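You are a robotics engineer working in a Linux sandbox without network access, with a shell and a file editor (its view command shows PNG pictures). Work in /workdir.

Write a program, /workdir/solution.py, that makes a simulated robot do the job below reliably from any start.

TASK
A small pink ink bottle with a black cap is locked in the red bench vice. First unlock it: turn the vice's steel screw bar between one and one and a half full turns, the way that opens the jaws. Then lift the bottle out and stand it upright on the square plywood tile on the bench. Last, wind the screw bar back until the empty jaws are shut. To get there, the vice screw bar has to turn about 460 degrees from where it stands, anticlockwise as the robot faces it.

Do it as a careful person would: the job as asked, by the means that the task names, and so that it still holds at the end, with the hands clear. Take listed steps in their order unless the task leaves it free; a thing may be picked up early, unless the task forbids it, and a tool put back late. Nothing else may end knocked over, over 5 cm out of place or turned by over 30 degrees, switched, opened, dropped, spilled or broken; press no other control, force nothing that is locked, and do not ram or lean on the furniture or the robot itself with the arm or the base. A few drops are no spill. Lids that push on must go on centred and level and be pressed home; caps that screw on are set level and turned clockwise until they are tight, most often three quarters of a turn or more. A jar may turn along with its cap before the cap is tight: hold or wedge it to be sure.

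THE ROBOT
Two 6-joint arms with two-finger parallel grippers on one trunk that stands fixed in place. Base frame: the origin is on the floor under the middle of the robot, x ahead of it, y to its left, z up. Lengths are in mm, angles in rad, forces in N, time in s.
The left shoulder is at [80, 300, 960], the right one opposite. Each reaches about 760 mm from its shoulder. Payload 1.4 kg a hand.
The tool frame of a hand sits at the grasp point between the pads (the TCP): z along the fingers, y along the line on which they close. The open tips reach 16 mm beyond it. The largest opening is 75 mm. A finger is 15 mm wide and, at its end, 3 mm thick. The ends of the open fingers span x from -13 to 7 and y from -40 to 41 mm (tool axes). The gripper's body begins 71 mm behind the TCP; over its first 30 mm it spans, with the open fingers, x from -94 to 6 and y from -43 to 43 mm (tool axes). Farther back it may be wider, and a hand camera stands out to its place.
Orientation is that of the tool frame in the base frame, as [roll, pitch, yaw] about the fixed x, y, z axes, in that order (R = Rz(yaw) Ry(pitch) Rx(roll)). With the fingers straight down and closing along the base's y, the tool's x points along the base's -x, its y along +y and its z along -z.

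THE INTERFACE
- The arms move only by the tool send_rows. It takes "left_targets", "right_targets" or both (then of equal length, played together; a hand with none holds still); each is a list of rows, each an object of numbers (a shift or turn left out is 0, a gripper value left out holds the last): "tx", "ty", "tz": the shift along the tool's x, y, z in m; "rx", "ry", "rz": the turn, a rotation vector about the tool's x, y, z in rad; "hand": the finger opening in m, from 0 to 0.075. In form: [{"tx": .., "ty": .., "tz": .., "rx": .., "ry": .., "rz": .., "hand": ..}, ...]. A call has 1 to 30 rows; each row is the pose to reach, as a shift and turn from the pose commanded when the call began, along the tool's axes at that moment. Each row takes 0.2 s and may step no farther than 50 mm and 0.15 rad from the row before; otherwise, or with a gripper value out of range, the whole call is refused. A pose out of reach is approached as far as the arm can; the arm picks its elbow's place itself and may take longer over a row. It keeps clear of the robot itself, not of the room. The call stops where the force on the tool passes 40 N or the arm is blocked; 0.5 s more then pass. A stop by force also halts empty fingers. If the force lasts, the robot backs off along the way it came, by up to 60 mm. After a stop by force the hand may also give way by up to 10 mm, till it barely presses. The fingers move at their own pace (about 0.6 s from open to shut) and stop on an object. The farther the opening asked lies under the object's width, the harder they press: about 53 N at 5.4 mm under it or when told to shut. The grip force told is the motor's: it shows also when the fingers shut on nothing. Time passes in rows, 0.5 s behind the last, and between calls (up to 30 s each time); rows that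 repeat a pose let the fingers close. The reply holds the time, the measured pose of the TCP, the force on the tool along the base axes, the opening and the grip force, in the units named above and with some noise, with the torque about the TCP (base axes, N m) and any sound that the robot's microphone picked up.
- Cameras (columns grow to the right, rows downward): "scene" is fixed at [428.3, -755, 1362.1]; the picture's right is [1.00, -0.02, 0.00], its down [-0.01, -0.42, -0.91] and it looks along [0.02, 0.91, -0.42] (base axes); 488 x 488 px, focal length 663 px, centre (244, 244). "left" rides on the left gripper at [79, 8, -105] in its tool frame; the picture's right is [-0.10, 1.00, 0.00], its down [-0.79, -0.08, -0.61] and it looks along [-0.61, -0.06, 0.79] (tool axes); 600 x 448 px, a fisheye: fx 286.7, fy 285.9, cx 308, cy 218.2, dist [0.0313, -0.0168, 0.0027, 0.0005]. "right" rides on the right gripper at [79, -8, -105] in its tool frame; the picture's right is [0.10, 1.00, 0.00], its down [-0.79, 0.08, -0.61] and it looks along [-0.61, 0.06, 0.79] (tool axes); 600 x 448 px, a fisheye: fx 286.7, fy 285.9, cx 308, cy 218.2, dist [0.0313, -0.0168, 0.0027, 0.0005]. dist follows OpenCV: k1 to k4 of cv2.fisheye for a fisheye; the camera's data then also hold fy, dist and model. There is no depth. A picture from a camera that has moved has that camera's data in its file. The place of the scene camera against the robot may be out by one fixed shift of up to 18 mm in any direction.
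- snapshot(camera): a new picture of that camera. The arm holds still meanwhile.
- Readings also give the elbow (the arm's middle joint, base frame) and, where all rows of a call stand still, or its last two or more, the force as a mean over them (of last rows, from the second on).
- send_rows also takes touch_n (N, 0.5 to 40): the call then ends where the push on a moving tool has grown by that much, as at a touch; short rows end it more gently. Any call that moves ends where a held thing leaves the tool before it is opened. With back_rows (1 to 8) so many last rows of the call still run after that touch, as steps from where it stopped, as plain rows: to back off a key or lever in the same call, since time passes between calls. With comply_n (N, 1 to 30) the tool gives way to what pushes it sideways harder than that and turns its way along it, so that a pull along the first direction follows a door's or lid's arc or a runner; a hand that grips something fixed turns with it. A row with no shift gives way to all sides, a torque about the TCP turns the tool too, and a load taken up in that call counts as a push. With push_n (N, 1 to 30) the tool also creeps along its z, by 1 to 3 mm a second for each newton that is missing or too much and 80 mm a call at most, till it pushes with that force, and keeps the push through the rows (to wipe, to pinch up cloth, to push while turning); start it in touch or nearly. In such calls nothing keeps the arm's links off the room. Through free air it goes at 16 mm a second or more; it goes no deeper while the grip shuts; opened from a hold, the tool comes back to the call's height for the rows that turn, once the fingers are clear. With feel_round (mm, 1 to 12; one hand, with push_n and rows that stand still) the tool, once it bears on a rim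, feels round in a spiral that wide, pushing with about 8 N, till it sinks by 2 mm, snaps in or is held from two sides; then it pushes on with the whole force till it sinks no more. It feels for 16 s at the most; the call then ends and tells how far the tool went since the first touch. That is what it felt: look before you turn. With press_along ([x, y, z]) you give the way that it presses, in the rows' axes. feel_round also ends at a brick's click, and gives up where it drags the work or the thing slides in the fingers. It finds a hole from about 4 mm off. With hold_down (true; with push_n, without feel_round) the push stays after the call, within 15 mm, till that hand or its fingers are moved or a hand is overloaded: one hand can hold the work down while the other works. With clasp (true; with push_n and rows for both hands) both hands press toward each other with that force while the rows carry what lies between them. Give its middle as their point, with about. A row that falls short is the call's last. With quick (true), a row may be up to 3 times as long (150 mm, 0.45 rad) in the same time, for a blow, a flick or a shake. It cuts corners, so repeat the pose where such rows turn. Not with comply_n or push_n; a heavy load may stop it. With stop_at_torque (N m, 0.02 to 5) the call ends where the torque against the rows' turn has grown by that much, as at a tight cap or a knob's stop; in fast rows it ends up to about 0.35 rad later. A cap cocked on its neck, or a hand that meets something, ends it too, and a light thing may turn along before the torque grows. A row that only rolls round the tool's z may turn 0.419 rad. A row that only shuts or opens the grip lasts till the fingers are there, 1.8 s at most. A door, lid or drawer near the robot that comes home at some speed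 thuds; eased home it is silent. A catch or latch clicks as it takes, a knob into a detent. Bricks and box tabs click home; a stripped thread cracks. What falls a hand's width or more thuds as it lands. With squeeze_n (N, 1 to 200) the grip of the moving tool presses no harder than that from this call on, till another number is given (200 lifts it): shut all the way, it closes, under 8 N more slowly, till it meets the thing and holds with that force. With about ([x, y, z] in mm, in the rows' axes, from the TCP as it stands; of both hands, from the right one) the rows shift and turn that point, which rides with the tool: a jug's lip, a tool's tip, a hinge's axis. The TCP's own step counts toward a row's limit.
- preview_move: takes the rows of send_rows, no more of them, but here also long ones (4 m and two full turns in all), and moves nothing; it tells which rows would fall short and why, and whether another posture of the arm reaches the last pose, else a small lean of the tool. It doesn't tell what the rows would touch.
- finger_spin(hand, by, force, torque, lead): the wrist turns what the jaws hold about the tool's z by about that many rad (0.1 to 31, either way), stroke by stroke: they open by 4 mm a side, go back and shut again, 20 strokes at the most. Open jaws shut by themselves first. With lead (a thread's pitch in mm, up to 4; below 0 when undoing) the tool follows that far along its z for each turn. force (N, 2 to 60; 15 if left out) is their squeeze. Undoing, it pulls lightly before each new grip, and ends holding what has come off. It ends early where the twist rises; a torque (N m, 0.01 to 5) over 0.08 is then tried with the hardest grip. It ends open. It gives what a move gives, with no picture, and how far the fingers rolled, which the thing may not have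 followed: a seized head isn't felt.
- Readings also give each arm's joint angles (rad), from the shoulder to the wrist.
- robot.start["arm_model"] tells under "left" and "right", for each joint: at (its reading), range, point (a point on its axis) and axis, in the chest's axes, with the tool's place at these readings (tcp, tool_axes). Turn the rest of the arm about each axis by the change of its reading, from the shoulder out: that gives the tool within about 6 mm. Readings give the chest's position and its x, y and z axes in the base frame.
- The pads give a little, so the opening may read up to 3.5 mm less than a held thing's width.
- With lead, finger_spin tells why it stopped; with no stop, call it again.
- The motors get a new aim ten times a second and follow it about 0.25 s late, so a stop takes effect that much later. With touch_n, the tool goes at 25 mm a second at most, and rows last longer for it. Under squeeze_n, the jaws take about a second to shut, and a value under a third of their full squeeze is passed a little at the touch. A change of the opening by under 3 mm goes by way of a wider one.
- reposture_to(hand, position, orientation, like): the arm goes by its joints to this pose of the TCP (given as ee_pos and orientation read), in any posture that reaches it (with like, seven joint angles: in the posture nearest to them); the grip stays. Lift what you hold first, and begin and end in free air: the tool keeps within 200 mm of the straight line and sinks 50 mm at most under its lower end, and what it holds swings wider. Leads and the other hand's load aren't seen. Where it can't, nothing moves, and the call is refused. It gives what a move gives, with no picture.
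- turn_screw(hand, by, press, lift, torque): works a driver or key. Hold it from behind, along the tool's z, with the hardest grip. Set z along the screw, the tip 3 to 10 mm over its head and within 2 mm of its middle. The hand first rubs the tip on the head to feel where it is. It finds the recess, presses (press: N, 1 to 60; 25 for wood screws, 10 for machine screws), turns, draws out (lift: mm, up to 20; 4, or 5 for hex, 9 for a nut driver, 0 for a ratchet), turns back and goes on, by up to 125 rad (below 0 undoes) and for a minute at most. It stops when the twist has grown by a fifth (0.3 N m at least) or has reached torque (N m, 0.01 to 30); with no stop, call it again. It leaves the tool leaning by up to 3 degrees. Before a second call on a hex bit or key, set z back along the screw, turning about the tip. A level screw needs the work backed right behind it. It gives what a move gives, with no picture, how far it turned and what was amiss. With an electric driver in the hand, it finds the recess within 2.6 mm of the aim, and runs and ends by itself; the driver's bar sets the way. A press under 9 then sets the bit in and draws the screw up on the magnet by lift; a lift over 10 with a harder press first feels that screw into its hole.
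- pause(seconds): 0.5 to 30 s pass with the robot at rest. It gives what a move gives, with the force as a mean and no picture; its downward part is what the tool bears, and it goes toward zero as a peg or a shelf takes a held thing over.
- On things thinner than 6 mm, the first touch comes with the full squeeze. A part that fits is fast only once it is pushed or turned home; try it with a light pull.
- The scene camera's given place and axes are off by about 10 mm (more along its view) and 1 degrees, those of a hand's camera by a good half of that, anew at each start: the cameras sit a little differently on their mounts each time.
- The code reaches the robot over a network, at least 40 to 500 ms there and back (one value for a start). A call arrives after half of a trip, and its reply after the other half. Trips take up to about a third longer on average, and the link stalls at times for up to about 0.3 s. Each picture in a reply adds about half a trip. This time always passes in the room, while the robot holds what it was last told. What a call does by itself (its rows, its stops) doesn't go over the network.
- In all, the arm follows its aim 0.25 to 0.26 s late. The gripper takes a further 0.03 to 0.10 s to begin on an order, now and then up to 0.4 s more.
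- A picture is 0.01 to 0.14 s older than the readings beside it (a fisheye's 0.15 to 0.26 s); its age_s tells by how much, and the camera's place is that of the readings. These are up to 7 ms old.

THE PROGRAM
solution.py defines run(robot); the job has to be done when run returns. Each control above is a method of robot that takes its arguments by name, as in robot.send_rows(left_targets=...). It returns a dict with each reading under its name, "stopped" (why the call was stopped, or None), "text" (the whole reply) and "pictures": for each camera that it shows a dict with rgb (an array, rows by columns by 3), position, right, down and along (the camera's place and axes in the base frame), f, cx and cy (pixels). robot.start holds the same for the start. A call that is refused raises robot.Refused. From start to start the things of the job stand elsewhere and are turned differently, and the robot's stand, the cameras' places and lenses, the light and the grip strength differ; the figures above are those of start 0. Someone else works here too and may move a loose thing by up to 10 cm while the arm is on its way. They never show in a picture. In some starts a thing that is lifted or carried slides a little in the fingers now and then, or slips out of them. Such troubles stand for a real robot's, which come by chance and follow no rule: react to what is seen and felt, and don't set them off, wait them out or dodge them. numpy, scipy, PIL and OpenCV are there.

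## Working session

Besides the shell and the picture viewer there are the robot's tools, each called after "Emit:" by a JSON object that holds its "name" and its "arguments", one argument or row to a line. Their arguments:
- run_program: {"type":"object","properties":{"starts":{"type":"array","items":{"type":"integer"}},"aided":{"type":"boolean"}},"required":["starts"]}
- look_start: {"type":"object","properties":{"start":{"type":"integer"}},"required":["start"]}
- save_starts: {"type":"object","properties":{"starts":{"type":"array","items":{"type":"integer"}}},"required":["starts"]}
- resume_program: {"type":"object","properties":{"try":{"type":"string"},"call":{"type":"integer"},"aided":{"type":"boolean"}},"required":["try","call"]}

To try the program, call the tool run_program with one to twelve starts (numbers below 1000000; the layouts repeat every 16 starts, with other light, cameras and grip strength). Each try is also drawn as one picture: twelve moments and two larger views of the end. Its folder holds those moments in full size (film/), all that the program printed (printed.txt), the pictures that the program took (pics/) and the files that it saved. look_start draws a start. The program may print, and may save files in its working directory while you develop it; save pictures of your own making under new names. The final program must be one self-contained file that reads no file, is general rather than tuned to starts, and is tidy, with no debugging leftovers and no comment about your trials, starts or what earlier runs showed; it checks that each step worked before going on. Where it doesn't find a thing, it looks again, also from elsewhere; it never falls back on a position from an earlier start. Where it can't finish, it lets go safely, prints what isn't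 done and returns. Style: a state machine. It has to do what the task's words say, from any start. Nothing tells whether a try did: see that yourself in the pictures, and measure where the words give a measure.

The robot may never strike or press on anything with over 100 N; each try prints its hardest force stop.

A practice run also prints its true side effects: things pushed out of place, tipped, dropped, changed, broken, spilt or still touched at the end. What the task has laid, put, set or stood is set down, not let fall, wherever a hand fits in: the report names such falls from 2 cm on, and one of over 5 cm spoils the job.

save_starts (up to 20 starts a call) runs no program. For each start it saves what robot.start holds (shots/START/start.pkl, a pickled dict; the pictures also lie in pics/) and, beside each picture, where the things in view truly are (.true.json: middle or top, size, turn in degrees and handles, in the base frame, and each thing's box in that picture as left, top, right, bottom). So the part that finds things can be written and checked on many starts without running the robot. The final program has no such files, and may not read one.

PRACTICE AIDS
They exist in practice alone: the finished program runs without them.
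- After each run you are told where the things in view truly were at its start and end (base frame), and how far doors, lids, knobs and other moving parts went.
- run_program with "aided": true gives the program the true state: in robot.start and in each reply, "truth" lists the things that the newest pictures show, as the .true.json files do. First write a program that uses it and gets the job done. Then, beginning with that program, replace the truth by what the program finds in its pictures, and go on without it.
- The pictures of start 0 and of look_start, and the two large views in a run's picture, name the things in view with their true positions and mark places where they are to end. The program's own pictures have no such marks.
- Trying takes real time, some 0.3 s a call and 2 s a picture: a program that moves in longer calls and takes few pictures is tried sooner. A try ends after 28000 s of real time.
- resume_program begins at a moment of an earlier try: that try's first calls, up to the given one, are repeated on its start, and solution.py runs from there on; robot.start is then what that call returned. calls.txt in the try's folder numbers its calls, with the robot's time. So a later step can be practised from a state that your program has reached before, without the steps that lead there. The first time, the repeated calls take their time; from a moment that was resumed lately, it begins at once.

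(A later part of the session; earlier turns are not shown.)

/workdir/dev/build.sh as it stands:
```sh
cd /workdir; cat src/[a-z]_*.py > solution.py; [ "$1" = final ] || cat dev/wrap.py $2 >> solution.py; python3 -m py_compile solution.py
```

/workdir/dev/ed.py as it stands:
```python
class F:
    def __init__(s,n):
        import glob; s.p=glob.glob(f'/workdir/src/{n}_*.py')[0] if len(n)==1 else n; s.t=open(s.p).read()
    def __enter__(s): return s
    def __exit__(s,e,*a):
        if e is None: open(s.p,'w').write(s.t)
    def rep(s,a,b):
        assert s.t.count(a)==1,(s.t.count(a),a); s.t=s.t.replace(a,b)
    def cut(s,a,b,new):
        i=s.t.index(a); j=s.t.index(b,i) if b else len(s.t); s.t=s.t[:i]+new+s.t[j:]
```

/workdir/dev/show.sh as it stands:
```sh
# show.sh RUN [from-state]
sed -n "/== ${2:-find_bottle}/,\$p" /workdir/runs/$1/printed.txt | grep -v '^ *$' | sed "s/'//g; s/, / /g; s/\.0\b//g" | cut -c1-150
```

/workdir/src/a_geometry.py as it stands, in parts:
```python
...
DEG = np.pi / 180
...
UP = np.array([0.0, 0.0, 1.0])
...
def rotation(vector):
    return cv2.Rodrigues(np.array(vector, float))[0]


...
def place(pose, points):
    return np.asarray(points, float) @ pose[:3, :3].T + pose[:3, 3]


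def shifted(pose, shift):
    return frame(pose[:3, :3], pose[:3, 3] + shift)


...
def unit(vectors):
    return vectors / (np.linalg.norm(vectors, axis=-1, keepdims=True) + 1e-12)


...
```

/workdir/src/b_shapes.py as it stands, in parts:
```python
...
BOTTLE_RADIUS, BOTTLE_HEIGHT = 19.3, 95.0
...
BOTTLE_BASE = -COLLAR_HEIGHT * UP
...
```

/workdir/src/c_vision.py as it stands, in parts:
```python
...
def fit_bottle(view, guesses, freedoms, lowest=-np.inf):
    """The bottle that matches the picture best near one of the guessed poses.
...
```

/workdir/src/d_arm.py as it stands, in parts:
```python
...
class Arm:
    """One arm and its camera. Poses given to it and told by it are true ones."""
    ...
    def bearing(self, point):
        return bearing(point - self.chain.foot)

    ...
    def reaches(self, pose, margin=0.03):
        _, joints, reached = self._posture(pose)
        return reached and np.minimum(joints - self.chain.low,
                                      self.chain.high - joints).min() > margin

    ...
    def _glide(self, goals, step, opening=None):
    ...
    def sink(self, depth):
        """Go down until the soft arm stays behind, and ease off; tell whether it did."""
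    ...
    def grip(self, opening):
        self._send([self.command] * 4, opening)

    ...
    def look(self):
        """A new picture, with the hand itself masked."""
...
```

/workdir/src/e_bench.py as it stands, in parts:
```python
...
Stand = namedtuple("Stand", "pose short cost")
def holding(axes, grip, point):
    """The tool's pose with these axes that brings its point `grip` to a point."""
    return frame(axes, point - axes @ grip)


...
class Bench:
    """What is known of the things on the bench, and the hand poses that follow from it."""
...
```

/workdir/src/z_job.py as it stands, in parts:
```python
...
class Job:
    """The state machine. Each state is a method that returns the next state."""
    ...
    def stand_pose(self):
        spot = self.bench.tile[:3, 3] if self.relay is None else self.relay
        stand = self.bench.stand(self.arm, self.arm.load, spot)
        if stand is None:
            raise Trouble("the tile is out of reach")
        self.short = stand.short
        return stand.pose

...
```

View /workdir/dev/z.png

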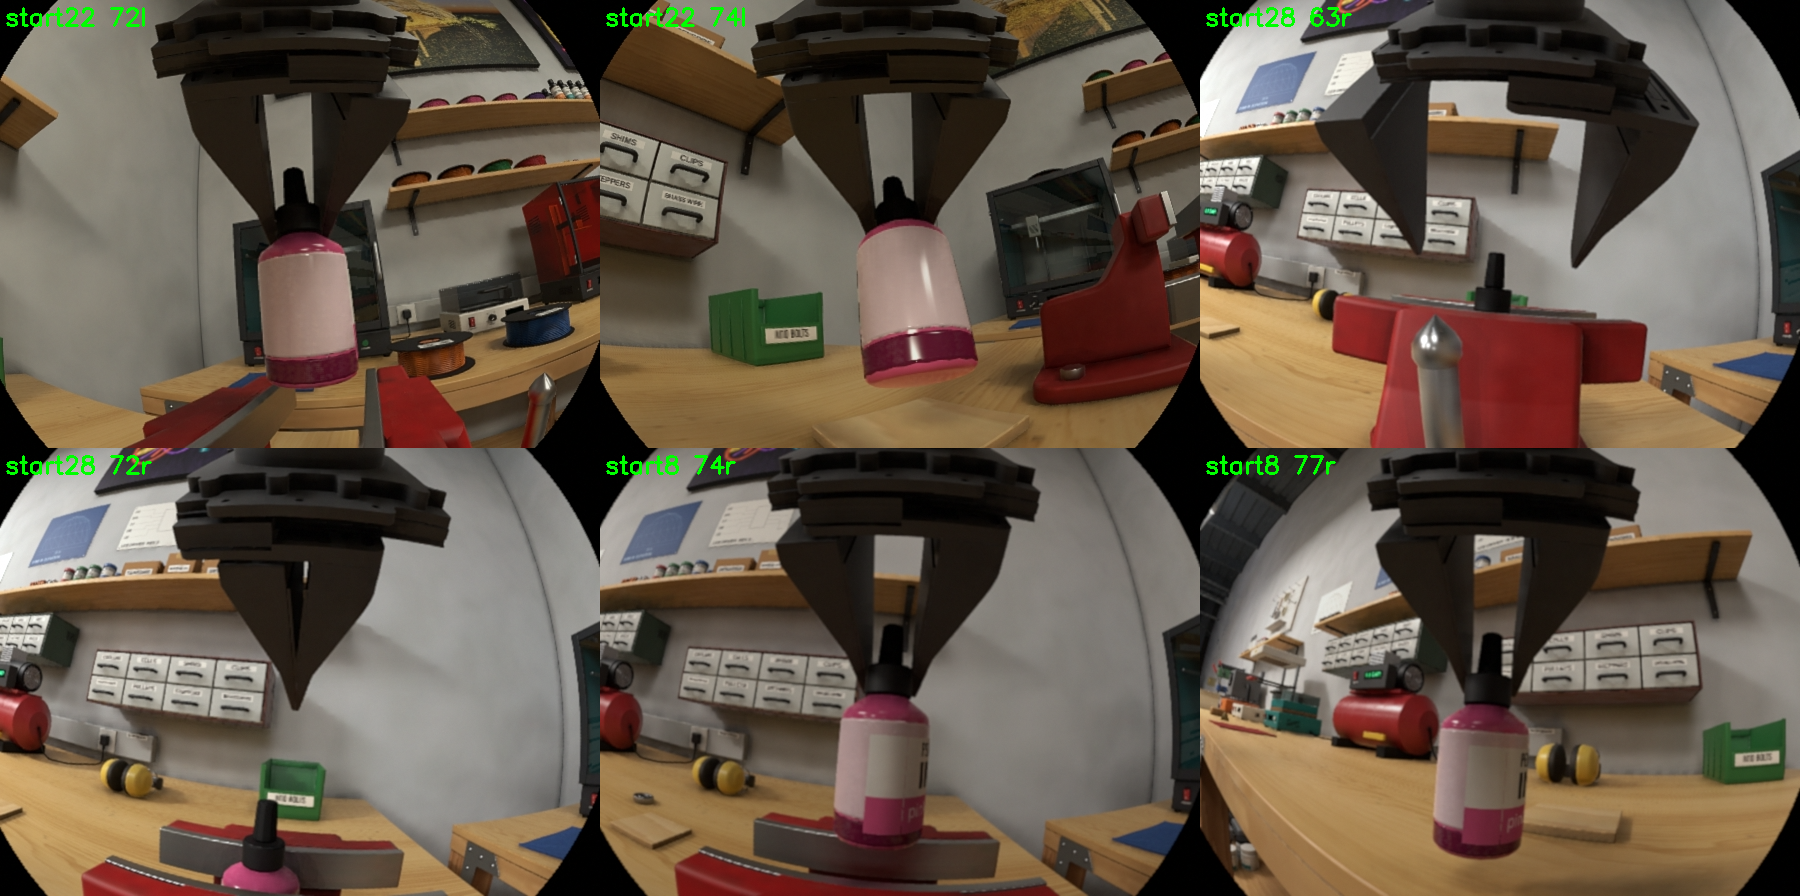

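```bash
cd /workdir/dev && export OMP_NUM_THREADS=1; python3 - <<'E'
from ed import F
with F('d') as f:
    f.cut("    def sink(self","    def grip(self",'''    def sink(self, depth):
        """Go down until the tool no longer follows, and ease off; tell whether it came to that."""
        for step in range(int(depth / 7) + 3):
            height = self.reading[2, 3]
            moved = self._glide([shifted(self.command, -7 * UP)], 3)
            if not moved or (step > 2 and height - self.reading[2, 3] < 2):
                self._glide([self.reading], 6)
                return True
        return False

    def drag(self, shift):
        """Shift the tool while it bears down, gripping so lightly that its load can swivel."""
        self.squeeze = 8
        self.grip(0)
        bearing_down = shifted(self.command, -12 * UP)
        self._glide([bearing_down, shifted(bearing_down, shift)], 3)
        self.squeeze = 200
        self._glide([self.reading], 6)

''')
    f.rep('''            reply = self.robot.send_rows(**{f"{self.side}_targets": rows})''','''            reply = self.robot.send_rows(**{f"{self.side}_targets": rows}, squeeze_n=self.squeeze)''')
    f.rep('''        self.halts += 1
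        if not reply["stopped"]:
''','''        if reply["stopped"]:
            self.stops += 1
        else:
''')
    f.rep("        self.halts = 0      # how many moves were cut short\n","        self.squeeze = 200\n        self.stops = 0\n")
with F('z') as f:
    f.rep("sum(arm.halts for arm in self.arms) > 8","sum(arm.stops for arm in self.arms) > 10")
    f.rep("shifted(self.stand_pose(), 12 * UP)","shifted(self.stand_pose(), 18 * UP)")
with F('e') as f:
    f.rep("all(map(arm.reaches, poses))","all(arm.reaches(pose, 0.07) for pose in poses)")
    f.rep('''        freedoms = np.c_[self.vice[:3, :3].T * [[2], [12], [1.5]], np.zeros((3, 3))]
        return fit_bottle(view, self.between_jaws, freedoms, lowest=-14)''','''        freedoms = np.c_[self.vice[:3, :2].T * [[6], [12]], np.zeros((2, 3))]
        return fit_bottle(view, self.between_jaws, freedoms, lowest=-14)''')
E
cat > t_lean.py <<'E'
Job.shut = lambda self: None
_seq = [(-15, 0), (-20, 0), (-30, 1), (-40, 1), (-25, 0), (-30, 0)]
def _stand(self, arm, load, spot):
    lean = _seq[0][0]
    yaw, up = arm.bearing(spot), load[:3, 2]
    across = unit(np.cross(up, UP)); upright = np.array([np.cross(across, up), across, up])
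    axes = rotation(yaw * UP) @ rotation([0, -lean * DEG, 0]) @ upright
    pose = holding(axes, place(load, BOTTLE_BASE), spot + BOTTLE_RADIUS * abs(lean) * DEG * UP)
    return Stand(pose, 0, 0) if arm.reaches(pose) else None
Bench.stand = _stand
_sink = Arm.sink
def _sk(self, d):
    r = _sink(self, d)
    print('TEST', _seq[0]); self.look()
    if _seq[0][1]:
        self.drag(-68 * (self.pose @ self.load)[:3, 2] * [1, 1, 0]); self.look()
    return r
Arm.sink = _sk
_cp = Job.check_placed
def _c(self):
    r = _cp(self); _seq.pop(0)
    return self.plan if _seq and self.bench.bottle_stands else None
Job.check_placed = _c
E
cd ..; sh dev/build.sh dev dev/t_lean.py
```

```text
(no output)
```

Emit:
{"name": "run_program", "arguments": {
  "starts": [31,20],
  "aided": true
}}

```text
start 31: the program ran to its end; ended at 231 s after 154 calls; force stops 0; side effects: ink settled tipped; picture: runs/010_start31/film.png
truly, at the start (base frame, mm): vice screw bar middle [503.0, 8.0, 946.0], turned to 2340.0 degrees (shut 0.0, open 200.0); settled ink bottle middle [568.0, 73.0, 1010.0], turned 45.0 degrees; plywood tile middle [547.0, 359.0, 904.0], turned 41.0 degrees; new ball bearing middle [320.0, 551.0, 906.0], turned -45.0 degrees; vice jaw middle [556.0, 61.0, 970.0], slid to 39.0 (shut 0.0, open 80.0); damp filament spool middle [634.0, -648.0, 932.0], turned -135.0 degrees; new filament spool middle [824.0, -414.0, 932.0], turned -135.0 degrees
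truly, at the end (base frame, mm): vice screw bar middle [498.0, 3.0, 946.0], turned to 2796.2 degrees (shut 0.0, open 200.0); settled ink bottle middle [581.0, 381.0, 927.0], turned -110.0 degrees; plywood tile middle [547.0, 359.0, 904.0], turned 41.0 degrees; new ball bearing middle [320.0, 551.0, 906.0], turned -45.0 degrees; damp filament spool middle [634.0, -648.0, 932.0], turned -135.0 degrees; vice jaw middle [551.0, 56.0, 970.0], slid to 46.6 (shut 0.0, open 80.0)
truly, parts that move: vice screw bar turns from 0 (shut) to 200 (open) degrees: 2340 at the start, 2340 to 2796.2 on the way, 2796.2 at the end; vice jaw slides from 0 (shut) to 80 (open) mm: 39 at the start, 39 to 46.6 on the way, 46.6 at the end

start 20: the program ran to its end; ended at 211 s after 153 calls; force stops 0; side effects: ink settled tipped; picture: runs/010_start20/film.png
truly, at the start (base frame, mm): vice screw bar middle [574.0, 79.0, 946.0], turned to 2340.0 degrees (shut 0.0, open 200.0); settled ink bottle middle [638.0, 143.0, 1010.0], turned 45.0 degrees; plywood tile middle [491.0, 364.0, 904.0], turned 143.0 degrees; new ball bearing middle [408.0, 521.0, 906.0], turned -45.0 degrees; vice jaw middle [627.0, 132.0, 970.0], slid to 39.0 (shut 0.0, open 80.0); damp filament spool middle [704.0, -577.0, 932.0], turned -135.0 degrees
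truly, at the end (base frame, mm): vice screw bar middle [569.0, 74.0, 946.0], turned to 2799.9 degrees (shut 0.0, open 200.0); settled ink bottle middle [521.0, 366.0, 928.0], turned 94.0 degrees; plywood tile middle [492.0, 364.0, 904.0], turned 143.0 degrees; new ball bearing middle [408.0, 521.0, 906.0], turned -45.0 degrees; vice jaw middle [621.0, 127.0, 970.0], slid to 46.7 (shut 0.0, open 80.0)
truly, parts that move: vice screw bar turns from 0 (shut) to 200 (open) degrees: 2340 at the start, 2340 to 2799.9 on the way, 2799.9 at the end; vice jaw slides from 0 (shut) to 80 (open) mm: 39 at the start, 39 to 46.7 on the way, 46.7 at the end
```

```bash
cd /workdir; for s in 31 20; do sh dev/show.sh 010_start$s carry | grep -A5 'TEST' | grep -v 'fit_vice\|^--\|^=='; grep '!!\|Stopped\|still_held' runs/010_start$s/printed.txt | cut -c1-100 | tr -d "',"; done
```

```text
TEST (-15 0)
  [84l] (bottle [568 360 960] 14) (d tile [547 359 904] 0)
  [89l] (bottle [557 358 956] 0) (d tile [547 359 904] 0)
      see_bottle 0.6 ([551.4 371.1 976.7] yaw -68 pitch -89.7)
TEST (-20 0)
  [115l] (bottle [565 361 960] 21) (d tile [547 359 904] 0)
  [120l] (bottle [547 358 956] 0) (d tile [547 359 904] 0)
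      see_bottle 0.6 ([540.7 371.5 977.9] yaw -93 pitch -89.8)
TEST (-30 1)
  [144l] (bottle [567 361 959] 32) (d tile [547 359 904] 0)
      grip 20.1 ([574.2 376.5 982.3] yaw 9 pitch 56.1)
  [148l] (bottle [544 359 958] 38) (d tile [547 359 904] 0)
  [153l] (bottle [581 381 927] 91) (d tile [547 359 904] 0)
  !![25] {right hand out of reach approached as far as the arm can: "row 1 (row 1: the arm cant 
      still_held 19.7 ([6.9 0.3 0.5] pitch 27 roll 1)
      still_held 19.7 ([6.4 0.2 1.7] pitch 27 roll 0)
      still_held 19.8 ([4.3 0.2 3.1] pitch 26 roll 0)
      still_held 19.8 ([4.3 0.2 2.6] pitch 27 roll 0)
      still_held 19.6 ([6.5 0.3 1.6] pitch 26 roll -1)
      still_held 19.6 ([6.6 0.3 1.1] pitch 27 roll -1)
TEST (-15 0)
  [81l] (bottle [501 367 960] 16) (d tile [491 364 904] 0)
  [86l] (bottle [487 366 956] 0) (d tile [491 364 904] 0)
      see_bottle 0.63 ([505.8 360.3 977.6] yaw -82 pitch -89.9)
TEST (-20 0)
  [111l] (bottle [509 368 960] 21) (d tile [492 364 904] 0)
  [116l] (bottle [490 366 956] 0) (d tile [492 364 904] 0)
      see_bottle 0.63 ([508.6 360.3 977.2] yaw -91 pitch -89.8)
TEST (-30 1)
  [143l] (bottle [514 369 959] 33) (d tile [492 364 904] 0)
      grip 20.2 ([545.8 365.4 980.4] yaw 8 pitch 57.1)
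  [147l] (bottle [491 365 958] 40) (d tile [492 364 904] 0)
  [152l] (bottle [521 366 928] 90) (d tile [492 364 904] 0)
      still_held 19.7 ([5.3 0.1 -1.1] pitch 28 roll 1)
      still_held 19.7 ([4.7 0.0 0.1] pitch 28 roll 1)
      still_held 19.8 ([4.5 -0.0 1.0] pitch 26 roll 1)
      still_held 19.8 ([4.2 -0.0 0.7] pitch 28 roll 1)
      still_held 19.7 ([4.4 0.0 1.3] pitch 26 roll 0)
      still_held 19.7 ([4.1 0.0 1.0] pitch 27 roll 1)
```

```bash
cd /workdir; ls; wc -l src/*; cat dev/build.sh; cat src/z_job.py
```

```text
__pycache__
dev
pics
runs
shots
solution.py
src
start0
   83 src/a_geometry.py
  143 src/b_shapes.py
  375 src/c_vision.py
  274 src/d_arm.py
  216 src/e_bench.py
  414 src/z_job.py
 1505 total
cd /workdir; cat src/[a-z]_*.py > solution.py; [ "$1" = final ] || cat dev/wrap.py $2 >> solution.py; python3 -m py_compile solution.py
# ---------------------------------------------------------------- the job

UNLOCK_TURN = 460 * DEG
STROKE_END = 92 * DEG       # the hand's roll at which a stroke ends
HUB_OPENING = 55.0


class Job:
    """The state machine. Each state is a method that returns the next state."""

    def __init__(self, robot):
        self.robot = robot
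        self.errors = ArmErrors()
        self.arms = [Arm(robot, side, self.errors) for side in ("left", "right")]
        self.arm = None         # the arm that is out; the other one is parked
        self.winder = None      # the arm that turns the bar
        self.bench = None
        self.relay = None       # a spot where the bottle changes hands, if it has to
        self.short = 0          # how far short of its place the arm had to stand the bottle
        self.undone = ["unlock the vice", "stand the bottle on the tile", "shut the vice"]

    def run(self):
        state, visits = self.find_vice, Counter()
        patience = {self.unlock: 12, self.shut: 45}
        try:
            self.calibrate_cameras()
            while state:
                visits[state] += 1
                if visits[state] > patience.get(state, 8):
                    raise Trouble(f"too many attempts at {state.__name__}")
                if sum(arm.stops for arm in self.arms) > 10:
                    raise Trouble("the arms keep being stopped")
                state = state()
        except (Trouble, self.robot.Refused) as trouble:
            print(f"Stopped: {trouble}. Not done: {'; '.join(self.undone)}.")
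            self.let_go()
        self.use(None)

    # ------------------------------------------------------------ what the states share

    def use(self, arm):
        """Make that arm the one that is out."""
        if self.arm not in (arm, None):
            self.travel(self.arm.stance(np.sign(self.arm.chain.foot[1]) * 20 * DEG))
        self.arm = arm

    def nearest_arms(self, point):
        return sorted(self.arms, key=lambda arm: arm.distance(point))

    def travel(self, goal):
        for pose in self.bench.route(self.arm, goal) if self.bench else [goal]:
            self.arm.swing(pose)

    def calibrate_cameras(self):
        """Park both arms, and find how each camera sits from its view of the fingers."""
        for arm in self.arms:
            arm.move(arm.stance(arm.bearing(arm.pose[:3, 3])), step=30, opening=Arm.WIDE)
            views, mount = [arm.picture()], None
            for yaw in (20, 40, 30):
                arm.swing(arm.stance(np.sign(arm.chain.foot[1]) * yaw * DEG))
                views.append(arm.picture())
                mount = find_mount(views, Arm.WIDE)
                if mount is not None:
                    arm.mount = mount
                    break

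    def register(self, view, gap_spread=0.3):
        """Correct a view's pose by the vice in it; gives the fit, or None if there is none."""
        bench, fits = self.bench, []
        for rough in (False, True):
            fits.append(fit_vice(view, bench.vice, bench.gap, bench.bar_angle, gap_spread, rough))
            if fits[-1].share > 0.8:
                break
        fit = max(fits, key=lambda each: each.matched)
        if fit.matched < 120 or fit.share < 0.6:
            return None
        view.pose = bench.vice @ inverse(fit.pose) @ view.pose
        return fit

    def look(self):
        """A picture by the hand; where it shows the vice, it tells where the hand truly is."""
        arm, view = self.arm, self.arm.look()
        if arm.load is not None:
            view.hide(place(arm.pose @ arm.load, BOTTLE_BODY.corners), 4)
        fit = self.register(view)
        if fit:
            arm.learn(view.pose, 4 * fit.covariance[:6, :6])
            view.pose = arm.pose @ arm.mount
        return view

    def look_at(self, arm, target, height=230):
        self.use(arm)
        self.travel(Bench.vantage(arm, target, height))
        if arm.opening < Arm.WIDE - 5:
            arm.grip(Arm.WIDE)
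        return self.look()

    def look_at_vice(self, arm, height=210):
        return self.look_at(arm, place(self.bench.vice, [-self.bench.gap, 0, SLIDE_TOP]), height)

    def look_from_scene(self):
        self.use(None)
        view = View(self.robot.snapshot(camera="scene")["pictures"]["scene"])
        if self.bench:
            self.register(view)
        return view

    def bench_points(self):
        """Points from whose views the bench can be searched."""
        points = place(self.bench.vice, box_corners([110], (300, 550, 120, -100), [0]))
        return [point for point in points if self.nearest_arms(point)[0].distance(point) < 850]

    def let_go(self):
        """Put down whatever is held, open the hand and draw it back."""
        arm = self.arm
        if arm is not None:
            if arm.load is not None:
                arm.sink(160)
            arm.grip(HUB_OPENING)
            arm.move(backed(arm.pose, 50, 15))

    # ------------------------------------------------------------ the vice

    def find_vice(self):
        def views():
            yield self.look_from_scene()
            for yaw, arm in itertools.product((0, 35 * DEG, -35 * DEG), self.arms):
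                self.use(arm)
                self.travel(arm.stance(yaw))
                yield arm.look()

        fit = next(filter(None, map(find_vice, views())), None)
        if fit is None:
            raise Trouble("the vice is nowhere to be seen")
        self.bench = Bench(frame(rotation(bearing(fit.pose[:3, 0]) * UP),
                                 np.r_[fit.pose[:2, 3], BENCH_HEIGHT]))
        wrist = place(self.bench.vice, bar_middle(CLAMPED_GAP + 200))
        self.winder = max(self.arms,
                          key=lambda arm: heading(arm.bearing(wrist)) @ self.bench.vice[:3, 0])
        return self.survey

    def survey(self):
        """See the vice from close by, and how its bar stands."""
        for height in (210, 150, 270):
            view = self.look_at_vice(self.winder, height)
            angle = find_bar_angle(view, self.bench.vice, self.bench.gap)
            if angle is not None and self.errors.knows(self.winder.chain):
                self.bench.bar_angle = wrapped(angle, np.pi)
                self.bench.turn_bar(0.0)
                self.bench.bottle = self.bench.between_jaws
                return self.unlock
        raise Trouble("the screw bar can't be made out")

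    def bar_surprise(self, view):
        """How much farther the bar has turned than is thought, or None if it isn't seen."""
        angle = find_bar_angle(view, self.bench.vice, self.bench.gap)
        return None if angle is None else wrapped(angle - self.bench.bar_angle, np.pi)

    def hub_pose(self, rolls, back=0.0):
        pose = self.bench.at_hub(self.winder, rolls, back)
        if pose is None:
            raise Trouble("the screw bar is out of reach")
        return pose

    def stroke(self, turn):
        """Grip the bar at its hub and turn it by up to half a turn; tell by how much it stuck."""
        arm, bench = self.winder, self.bench
        ahead = np.sign(turn) * 12 * DEG
        roll = ahead + wrapped(TURN / 4 - bench.bar_angle - ahead, np.pi)
        turn = np.clip(turn, roll - STROKE_END, roll + STROKE_END)

        self.use(arm)
        ready = self.hub_pose([roll, STROKE_END, -STROKE_END], 27)
        if np.linalg.norm(arm.pose[:3, 3] - ready[:3, 3]) > 25:
            self.travel(self.hub_pose([np.copysign(60 * DEG, roll)], 70))
            self.look()
            arm.move(self.hub_pose([arm.joints[5], roll], 27))
        arm.roll(roll - arm.joints[5])
        arm.move(self.hub_pose([roll], 27), opening=HUB_OPENING)
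        surprise = self.bar_surprise(self.look())
        if surprise is not None and abs(surprise) > 20 * DEG:
            bench.turn_bar(surprise)
            return 0.0

        pose = self.hub_pose([roll, roll - turn])
        arm.move(pose, step=10)
        arm.settle(pose, 3)
        arm.grip(0)
        stuck = 0.0
        if abs(arm.opening - 2 * HUB_RADIUS - 2) < 6:
            done = -arm.roll(-turn, 0.35 if bench.gap > 4 else 0.15)
            bench.turn_bar(done)
            roll, stuck = roll - done, abs(turn - done)
        arm.grip(HUB_OPENING)
        arm.move(self.hub_pose([roll, STROKE_END, -STROKE_END], 27), step=14)
        return stuck

    def check_bar(self):
        """Draw back from the hub and see how far the bar has come; gives the view."""
        self.arm.move(self.hub_pose([self.arm.joints[5]], 65))
        for height in (210, 150, 270):
            view = self.look_at_vice(self.winder, height)
            surprise = self.bar_surprise(view)
            if surprise is not None:
                self.bench.turn_bar(surprise)
                return view
        raise Trouble("the screw bar can't be made out")

    def unlock(self):
        self.stroke(UNLOCK_TURN - self.bench.turned)
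        return self.unlock if UNLOCK_TURN - self.bench.turned > 12 * DEG else self.check_unlocked

    def check_unlocked(self):
        self.check_bar()
        if abs(UNLOCK_TURN - self.bench.turned) > 25 * DEG:
            return self.unlock
        self.undone.remove("unlock the vice")
        return self.find_bottle

    def shut(self):
        self.stroke(-self.bench.gap / SCREW_LEAD * TURN - 10 * DEG)
        return self.shut if self.bench.gap > 0.5 else self.check_shut

    def check_shut(self):
        """The jaws are shut if they look it and the bar goes no farther."""
        self.check_bar()
        before = self.bench.turned
        self.stroke(-30 * DEG)
        fit = self.register(self.check_bar(), 4)
        if before - self.bench.turned > 15 * DEG:
            return self.check_shut
        if fit and fit.gap > 5:
            raise Trouble("the screw bar goes no farther, though the jaws are open")
        self.undone.remove("shut the vice")
        return self.check_placed

    # ------------------------------------------------------------ the bottle

    def find_bottle(self):
        bench = self.bench

        def views():
            if bench.bottle_in_vice:
                yield self.look_at_vice(self.arm)
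            yield self.look_at(self.arm, np.r_[bench.bottle[:2, 3], BENCH_HEIGHT], 280)
            yield self.look_from_scene()
            for point in self.bench_points():
                yield self.look_at(self.nearest_arms(point)[0], point, 300)
            for arm in self.arms:
                yield self.look_at_vice(arm, 280)

        for view in views():
            found = bench.see_bottle(view)
            if found.score > BOTTLE_SEEN:
                bench.bottle = found.pose
                return self.find_tile
        raise Trouble("the bottle is nowhere to be seen")

    def see_tile(self, view, around, span):
        """Note where the tile is, if the view shows it."""
        found = self.bench.see_tile(view, around, span)
        if found.score > TILE_SEEN:
            self.bench.tile = found.pose
        return found.score > TILE_SEEN

    def find_tile(self):
        bench = self.bench

        def places():
            if bench.tile is not None:
                yield bench.tile[:3, 3]
            found = bench.see_tile(self.look_from_scene(), np.array([600, 0]), 450)
            if found.score > TILE_SEEN:
                yield found.pose[:3, 3]
            yield from self.bench_points()

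        for rank, height in ((0, 270), (1, 200)):
            for point in places():
                arm = self.nearest_arms(point)[rank]
                if arm.distance(point) < 900 and self.see_tile(self.look_at(arm, point, height),
                                                               point, 220):
                    return self.plan
        raise Trouble("the tile is nowhere to be seen")

    def plan(self):
        """Choose the arm that takes the bottle, and a relay if only the other reaches the tile."""
        bench, tile = self.bench, self.bench.tile[:3, 3]
        usual = inverse(holding(hand_axes(0, 25 * DEG), COLLAR_GRIP, 0))
        choices = []
        for giver in self.arms:
            grasp = bench.grasp(giver)
            for taker in self.arms if grasp else ():
                stand = bench.stand(taker, grasp.load if taker is giver else usual, tile)
                if stand:
                    cost = stand.cost + 16 * (taker is not giver) + taker.distance(tile) / 100
                    choices.append((cost, giver, taker))
        if not choices:
            raise Trouble("the bottle or the tile is out of reach")
        _, giver, taker = min(choices, key=lambda choice: choice[0])
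        self.relay = None
        if taker is not giver:
            view = self.look_at(giver, (tile + bench.vice[:3, 3]) / 2, 270)
            self.relay = bench.relay_spot(view, giver, taker)
            if self.relay is None:
                raise Trouble("there is no room to pass the bottle from hand to hand")
        elif giver is not self.arm:
            self.see_tile(self.look_at(giver, tile, 270), tile, 150)
        self.use(giver)
        return self.pick

    def pick(self):
        """Close in on the bottle, looking again on the way, and lift it by its collar."""
        arm, bench = self.arm, self.bench
        for back in (None, 70, 35):
            if back is None:
                view = self.look_at(arm, place(bench.bottle, -30 * UP), 190)
            else:
                self.travel(backed(grasp.pose, back, 15))
                view = self.look()
            if back is None or not bench.bottle_in_vice:
                found = bench.see_bottle(view)
                if found.score < BOTTLE_SEEN:
                    return self.find_bottle
                bench.bottle = found.pose
            grasp = bench.grasp(arm)
            if grasp is None:
                return self.plan
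        arm.move(backed(grasp.pose, 25, 10), opening=34)
        arm.settle(backed(grasp.pose, 25, 10))
        arm.move(backed(grasp.pose, 2, 3), step=8)
        arm.settle(grasp.pose)
        arm.grip(0)
        if abs(arm.opening - 2 * COLLAR_RADIUS) > 4:
            arm.grip(40)
            arm.move(backed(grasp.pose, 60, 20))
            return self.find_bottle
        arm.load = grasp.load
        arm.move(grasp.lifted, step=12)
        arm.settle(grasp.lifted, 5)
        return self.carry

    def still_held(self):
        """See how the bottle sits in the fingers; if it is gone, draw the open hand away."""
        arm = self.arm
        view, guess = arm.look(), arm.pose @ arm.load
        freedoms = np.kron(np.diag([5, 6 * DEG]), guess[:3, :3].T)[:5]
        guesses = [shifted(guess, -slip * guess[:3, 2]) for slip in (0, 8, 16)]
        found = fit_bottle(view, guesses, freedoms)
        self.bench.bottle = guess
        if arm.opening < 4:
            arm.load = None
            arm.move(backed(arm.pose, 60, 30), opening=Arm.WIDE)
        elif found.score > BOTTLE_SEEN:
            self.bench.bottle = refine_bottle(view, found.pose, [6] * 3 + [8 * DEG] * 3)
            arm.load = inverse(arm.pose) @ self.bench.bottle
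        return arm.load is not None

    def stand_pose(self):
        spot = self.bench.tile[:3, 3] if self.relay is None else self.relay
        stand = self.bench.stand(self.arm, self.arm.load, spot)
        if stand is None:
            raise Trouble("the tile is out of reach")
        self.short = stand.short
        return stand.pose

    def carry(self):
        """Bring the bottle to just before its place, and see whether the tile still lies there."""
        arm, bench = self.arm, self.bench
        if not self.still_held():
            return self.find_bottle
        goal = self.stand_pose()
        goal = shifted(goal, CARRY_HEIGHT * UP - 30 * heading(bearing(goal[:3, 2])))
        if not arm.move(*bench.way_over(arm, goal), step=25):
            arm.move(bench.within_reach(arm, shifted(arm.pose, 30 * UP)))
            self.look()
            return self.carry
        return self.set_down

    def set_down(self):
        arm, bench = self.arm, self.bench
        view = self.look()
        if not self.still_held():
            return self.find_bottle
        if self.relay is None:
            bench.see_tile(view, bench.tile[:3, 3], 130)
        above = bench.within_reach(arm, shifted(self.stand_pose(), 18 * UP))
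        arm.move(above, step=8)
        arm.settle(above, 2.5)
        if not arm.sink(40):
            return self.carry
        bench.bottle = arm.pose @ arm.load
        arm.grip(45)
        arm.load = None
        arm.move(backed(arm.pose, 60, 15), step=12)
        return self.check_placed

    def check_placed(self):
        bench = self.bench
        view = self.look_at(self.arm, np.r_[bench.bottle[:2, 3], BENCH_HEIGHT + 20])
        found = bench.see_bottle(view)
        if found.score < BOTTLE_SEEN:
            return self.find_bottle
        bench.bottle = found.pose
        if not self.see_tile(view, bench.tile[:3, 3], 150):
            return self.find_tile
        off = np.abs(place(inverse(bench.tile), bench.bottle[:3, 3])[:2]).max()
        if not bench.bottle_stands or off > np.clip(self.short + 12, 22, 36):
            return self.plan
        self.undone = [step for step in self.undone if step == "shut the vice"]
        return self.shut if self.undone else None


def run(robot):
    Job(robot).run()
```

```bash
cd /workdir; cat src/e_bench.py
```

```text
# ---------------------------------------------------------------- planning

HUB_GRIP = np.array([0.0, 0.0, 9.0])        # where the bar's middle is to lie in the tool frame
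COLLAR_GRIP = np.array([3.0, 0.0, 4.5])     # where the collar's middle is to lie
CARRY_HEIGHT = 32.0                         # of the bottle's base over where it is to stand

Grasp = namedtuple("Grasp", "pose lifted load")
Stand = namedtuple("Stand", "pose short cost")


def holding(axes, grip, point):
    """The tool's pose with these axes that brings its point `grip` to a point."""
    return frame(axes, point - axes @ grip)


def backed(pose, back, up=0.0):
    return shifted(pose, up * UP - back * pose[:3, 2])


class Bench:
    """What is known of the things on the bench, and the hand poses that follow from it."""

    def __init__(self, vice):
        self.vice = vice
        self.bar_angle = self.turned = 0.0
        self.bottle = self.tile = None
        self.turn_bar(0.0)

    def turn_bar(self, angle):
        """Note that the bar went anticlockwise by that much."""
        self.bar_angle += angle
        self.turned += angle
        self.gap = max(CLAMPED_GAP + SCREW_LEAD * self.turned / TURN, 0.0)
        self.solids = vice_solids(self.gap, self.bar_angle)

    def local(self, points):
        return place(inverse(self.vice), points)

    def on_top(self, points, margin):
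        """Whether the points lie over the bench, that far from its edge and from the vice."""
        x, y, _ = np.moveaxis(self.local(points), -1, 0)
        return ((x > BENCH_EDGE + margin) & (y > BENCH_END + margin)
                & ((x > 120 + margin) | (np.abs(y) > 85 + margin)))

    @property
    def between_jaws(self):
        """Where a bottle stands that has ridden with the moving jaw."""
        return frame(np.eye(3), place(self.vice, [CLAMPED_GAP / 2 - self.gap, 0, SLIDE_TOP])
                     - BOTTLE_BASE)

    @property
    def bottle_in_vice(self):
        return self.local(self.bottle[:3, 3])[2] > SLIDE_TOP + COLLAR_HEIGHT - 25

    @property
    def bottle_stands(self):
        return self.bottle[2, 2] > np.cos(25 * DEG)

    def clearance(self, poses, points, bottle=None):
        """How near the tool's points come to the vice, the bench or a bottle in these poses."""
        points = np.vstack([place(pose, points) for pose in poses])
        least = distance_to(self.solids + [BENCH_TOP], self.local(points)).min()
        if bottle is None:
            return least
        return min(least, distance_to([BOTTLE_BODY, BOTTLE_CAP],
                                      place(inverse(bottle), points)).min())

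    def route(self, arm, goal):
        """The poses through which an empty hand swings to a goal without touching anything."""
        def clearance(poses):
            return self.clearance(poses, points, self.bottle)

        start, points = arm.pose, np.vstack([HAND_POINTS, finger_points(arm.opening)])
        leave, arrive = (arm.stance(arm.bearing(pose[:3, 3])) for pose in (start, goal))
        needed = min(clearance([start, goal]), 45) - 4
        for route in ([goal], [arrive, goal], [leave, goal]):
            if all(clearance(arm.sweep(*leg)) > needed for leg in zip([start] + route, route)):
                return route
        return [leave, arrive, goal]

    @staticmethod
    def vantage(arm, target, height):
        """A pose from which the hand's camera looks down on a target from that height."""
        yaw = arm.bearing(target)
        for back in np.arange(210, arm.distance(target) - 120, 25):
            pose = holding(hand_axes(yaw, np.arctan2(height, back) + 20 * DEG), arm.mount[:3, 3],
                           target - back * heading(yaw) + height * UP)
            if arm.reaches(pose, 0.1):
                return pose
        return arm.stance(yaw)

    def at_hub(self, arm, rolls, back=0.0):
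        """The pose at the hub with the first of these rolls, as level as all allow, or None."""
        hub = place(self.vice, bar_middle(self.gap))
        for pitch in np.arange(0, 27, 2) * DEG:
            poses = [backed(holding(self.vice[:3, :3] @ hand_axes(0, pitch, roll), HUB_GRIP, hub),
                            back) for roll in rolls]
            if all(arm.reaches(pose, 0.07) for pose in poses):
                return poses[0]
        return None

    def grasp(self, arm):
        """How the arm can take the bottle by its collar, the camera toward the base, or None."""
        toward = heading(arm.bearing(self.bottle[:3, 3]))
        if self.bottle_in_vice:
            lift, span = (JAW_TOP - SLIDE_TOP + 18) * UP, 40
        elif self.bottle_stands:
            lift, span = CARRY_HEIGHT * UP - 8 * toward, 40
        else:
            lift, span, toward = 90 * UP - 80 * toward, 80, -UP
        straight = bearing(toward @ self.bottle[:3, :3])
        for pitch, yaw in itertools.product((25, 21, 17, 13, 31, 38, 46),
                                            sorted(range(-span, span + 1, 10), key=abs)):
            in_hand = holding(hand_axes(straight + yaw * DEG, pitch * DEG), COLLAR_GRIP, 0)
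            pose = self.bottle @ in_hand
            if (self.clearance([pose, backed(pose, 30, 8)], HAND_POINTS) > 6
                    and self.clearance([pose], finger_points(30)) > -3
                    and arm.reaches(pose) and arm.reaches(shifted(pose, lift))):
                return Grasp(pose, shifted(pose, lift), inverse(in_hand))
        return None

    def stand(self, arm, load, spot):
        """How the arm can stand its load on a spot, or None.

        At the end of its reach it lets the bottle lean a little, far less than would topple
        it, and then stops short of the spot.
        """
        yaw, up = arm.bearing(spot), load[:3, 2]
        across = unit(np.cross(up, UP))
        upright = np.array([np.cross(across, up), across, up])
        choices = itertools.product(range(0, 34, 3), (0, 4, 8, 11, -4, -8, -11))
        for cost, short, lean in sorted((short + 0.7 * abs(lean), short, lean)
                                        for short, lean in choices):
            axes = rotation(yaw * UP) @ rotation([0, -lean * DEG, 0]) @ upright
            base = spot - short * heading(yaw) + BOTTLE_RADIUS * abs(lean) * DEG * UP
            pose = holding(axes, place(load, BOTTLE_BASE), base)
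            if self.clearance([pose], HAND_POINTS) > 4 and arm.reaches(pose):
                return Stand(pose, short, cost)
        return None

    @staticmethod
    def within_reach(arm, pose):
        """The pose, or failing that one that is flatter and nearer to the arm."""
        toward = heading(arm.bearing(pose[:3, 3]))
        for _ in range(40):
            if arm.reaches(pose):
                break
            flatten = 1.5 * DEG if pose[2, 2] < -np.sin(14 * DEG) else 0
            pose = nudged(pose, np.r_[-3 * toward, flatten * np.cross(toward, UP)])
        return pose

    def way_over(self, arm, goal):
        """The poses by which a load goes straight to a goal, as low as the vice allows."""
        points = np.vstack([HAND_POINTS, finger_points(arm.opening),
                            place(arm.load, BOTTLE_BODY.corners)])
        twist, poses, rises = twist_between(arm.pose, goal), [], []
        for share in np.linspace(0, 1, int(np.linalg.norm(twist[:2]) / 20) + 2):
            pose = nudged(arm.pose, share * twist)
            pose[2, 3], rise = goal[2, 3], 0
            while distance_to(self.solids, self.local(place(pose, points)) + rise * UP).min() < 18:
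                rise += 4
            poses.append(pose)
            rises.append(rise)
        return [self.within_reach(arm, shifted(pose, max(rises[max(i - 1, 0):i + 2]) * UP))
                for i, pose in enumerate(poses)]

    def relay_spot(self, view, giver, taker):
        """A bare spot of the bench in both arms' reach, not needlessly near the edge, or None."""
        spots = place(self.vice, box_corners(np.arange(50, 200, 6) + BENCH_EDGE,
                                             np.arange(165, 700, 15), [0]))
        pixels = view.project(spots[:, None] + box_corners(*[np.arange(-24, 25, 8)] * 2, [0]))
        bare = sample(view.wood * view.free, pixels).mean(1) > 0.97
        apart = np.linalg.norm(spots - self.tile[:3, 3], axis=1) > TILE_SIDE + 10
        return min(spots[bare & apart], default=None,
                   key=lambda spot: max(giver.distance(spot) - 10, taker.distance(spot), 680)
                   - self.local(spot)[0] / 4)

    def see_tile(self, view, around, span):
        """Search a view for the tile; where it lay last, less of it needs to show."""
        def expected(points, yaw):
            scores = self.on_top(points, 35) - 1.0
            if self.tile is not None:
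                off = np.linalg.norm(points - self.tile[:3, 3], axis=-1)
                aligned = abs(wrapped(yaw - bearing(self.tile[:3, 0]), TURN / 4)) < 6 * DEG
                scores += 0.25 * (off < 14) * aligned - 0.15 * (off > 140)
            return scores

        for solid in self.solids:
            view.hide(place(self.vice, solid.corners), 2)
        for solid in (BOTTLE_BODY, BOTTLE_CAP):
            view.hide(place(self.bottle, solid.corners), 2)
        return find_tile(view, around, span, expected)

    def see_bottle_in_vice(self, view):
        freedoms = np.c_[self.vice[:3, :2].T * [[6], [12]], np.zeros((2, 3))]
        return fit_bottle(view, self.between_jaws, freedoms, lowest=-14)

    def see_bottle(self, view):
        """Search a view for the bottle: in the vice, or standing or lying on the bench."""
        standing, lying = [], []
        for pixel, band in itertools.product(blobs(view.pinkness * view.free > 0.5, 6)[:10],
                                             (LABEL_FOOT / 2, LABEL_TOP + 5)):
            tipped = [rotation(yaw * UP) @ rotation([0, TURN / 4, 0])
                      for yaw in np.arange(24) * TURN / 24]
            for guesses, height, turns in ((standing, band, [np.eye(3)]),
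                                           (lying, BOTTLE_RADIUS, tipped)):
                point = view.on_level(pixel, BENCH_HEIGHT + TILE_HEIGHT / 2 + height)
                if point is not None and self.on_top(point, -20) and np.hypot(*point[:2]) < 1100:
                    guesses += [holding(axes, BOTTLE_BASE + band * UP, point) for axes in turns]
        freedoms = np.diag([12, 12, 6, 0, 0, 10 * DEG])
        found = max(fit_bottle(view, standing, freedoms[:3]),
                    fit_bottle(view, lying, freedoms[[0, 1, 2, 5]]), key=lambda each: each.score)
        if found.score < BOTTLE_SEEN:
            return self.see_bottle_in_vice(view)
        spread = [15, 15, 10, DEG, DEG, 10 * DEG]
        return Found(refine_bottle(view, found.pose, spread), found.score)
```

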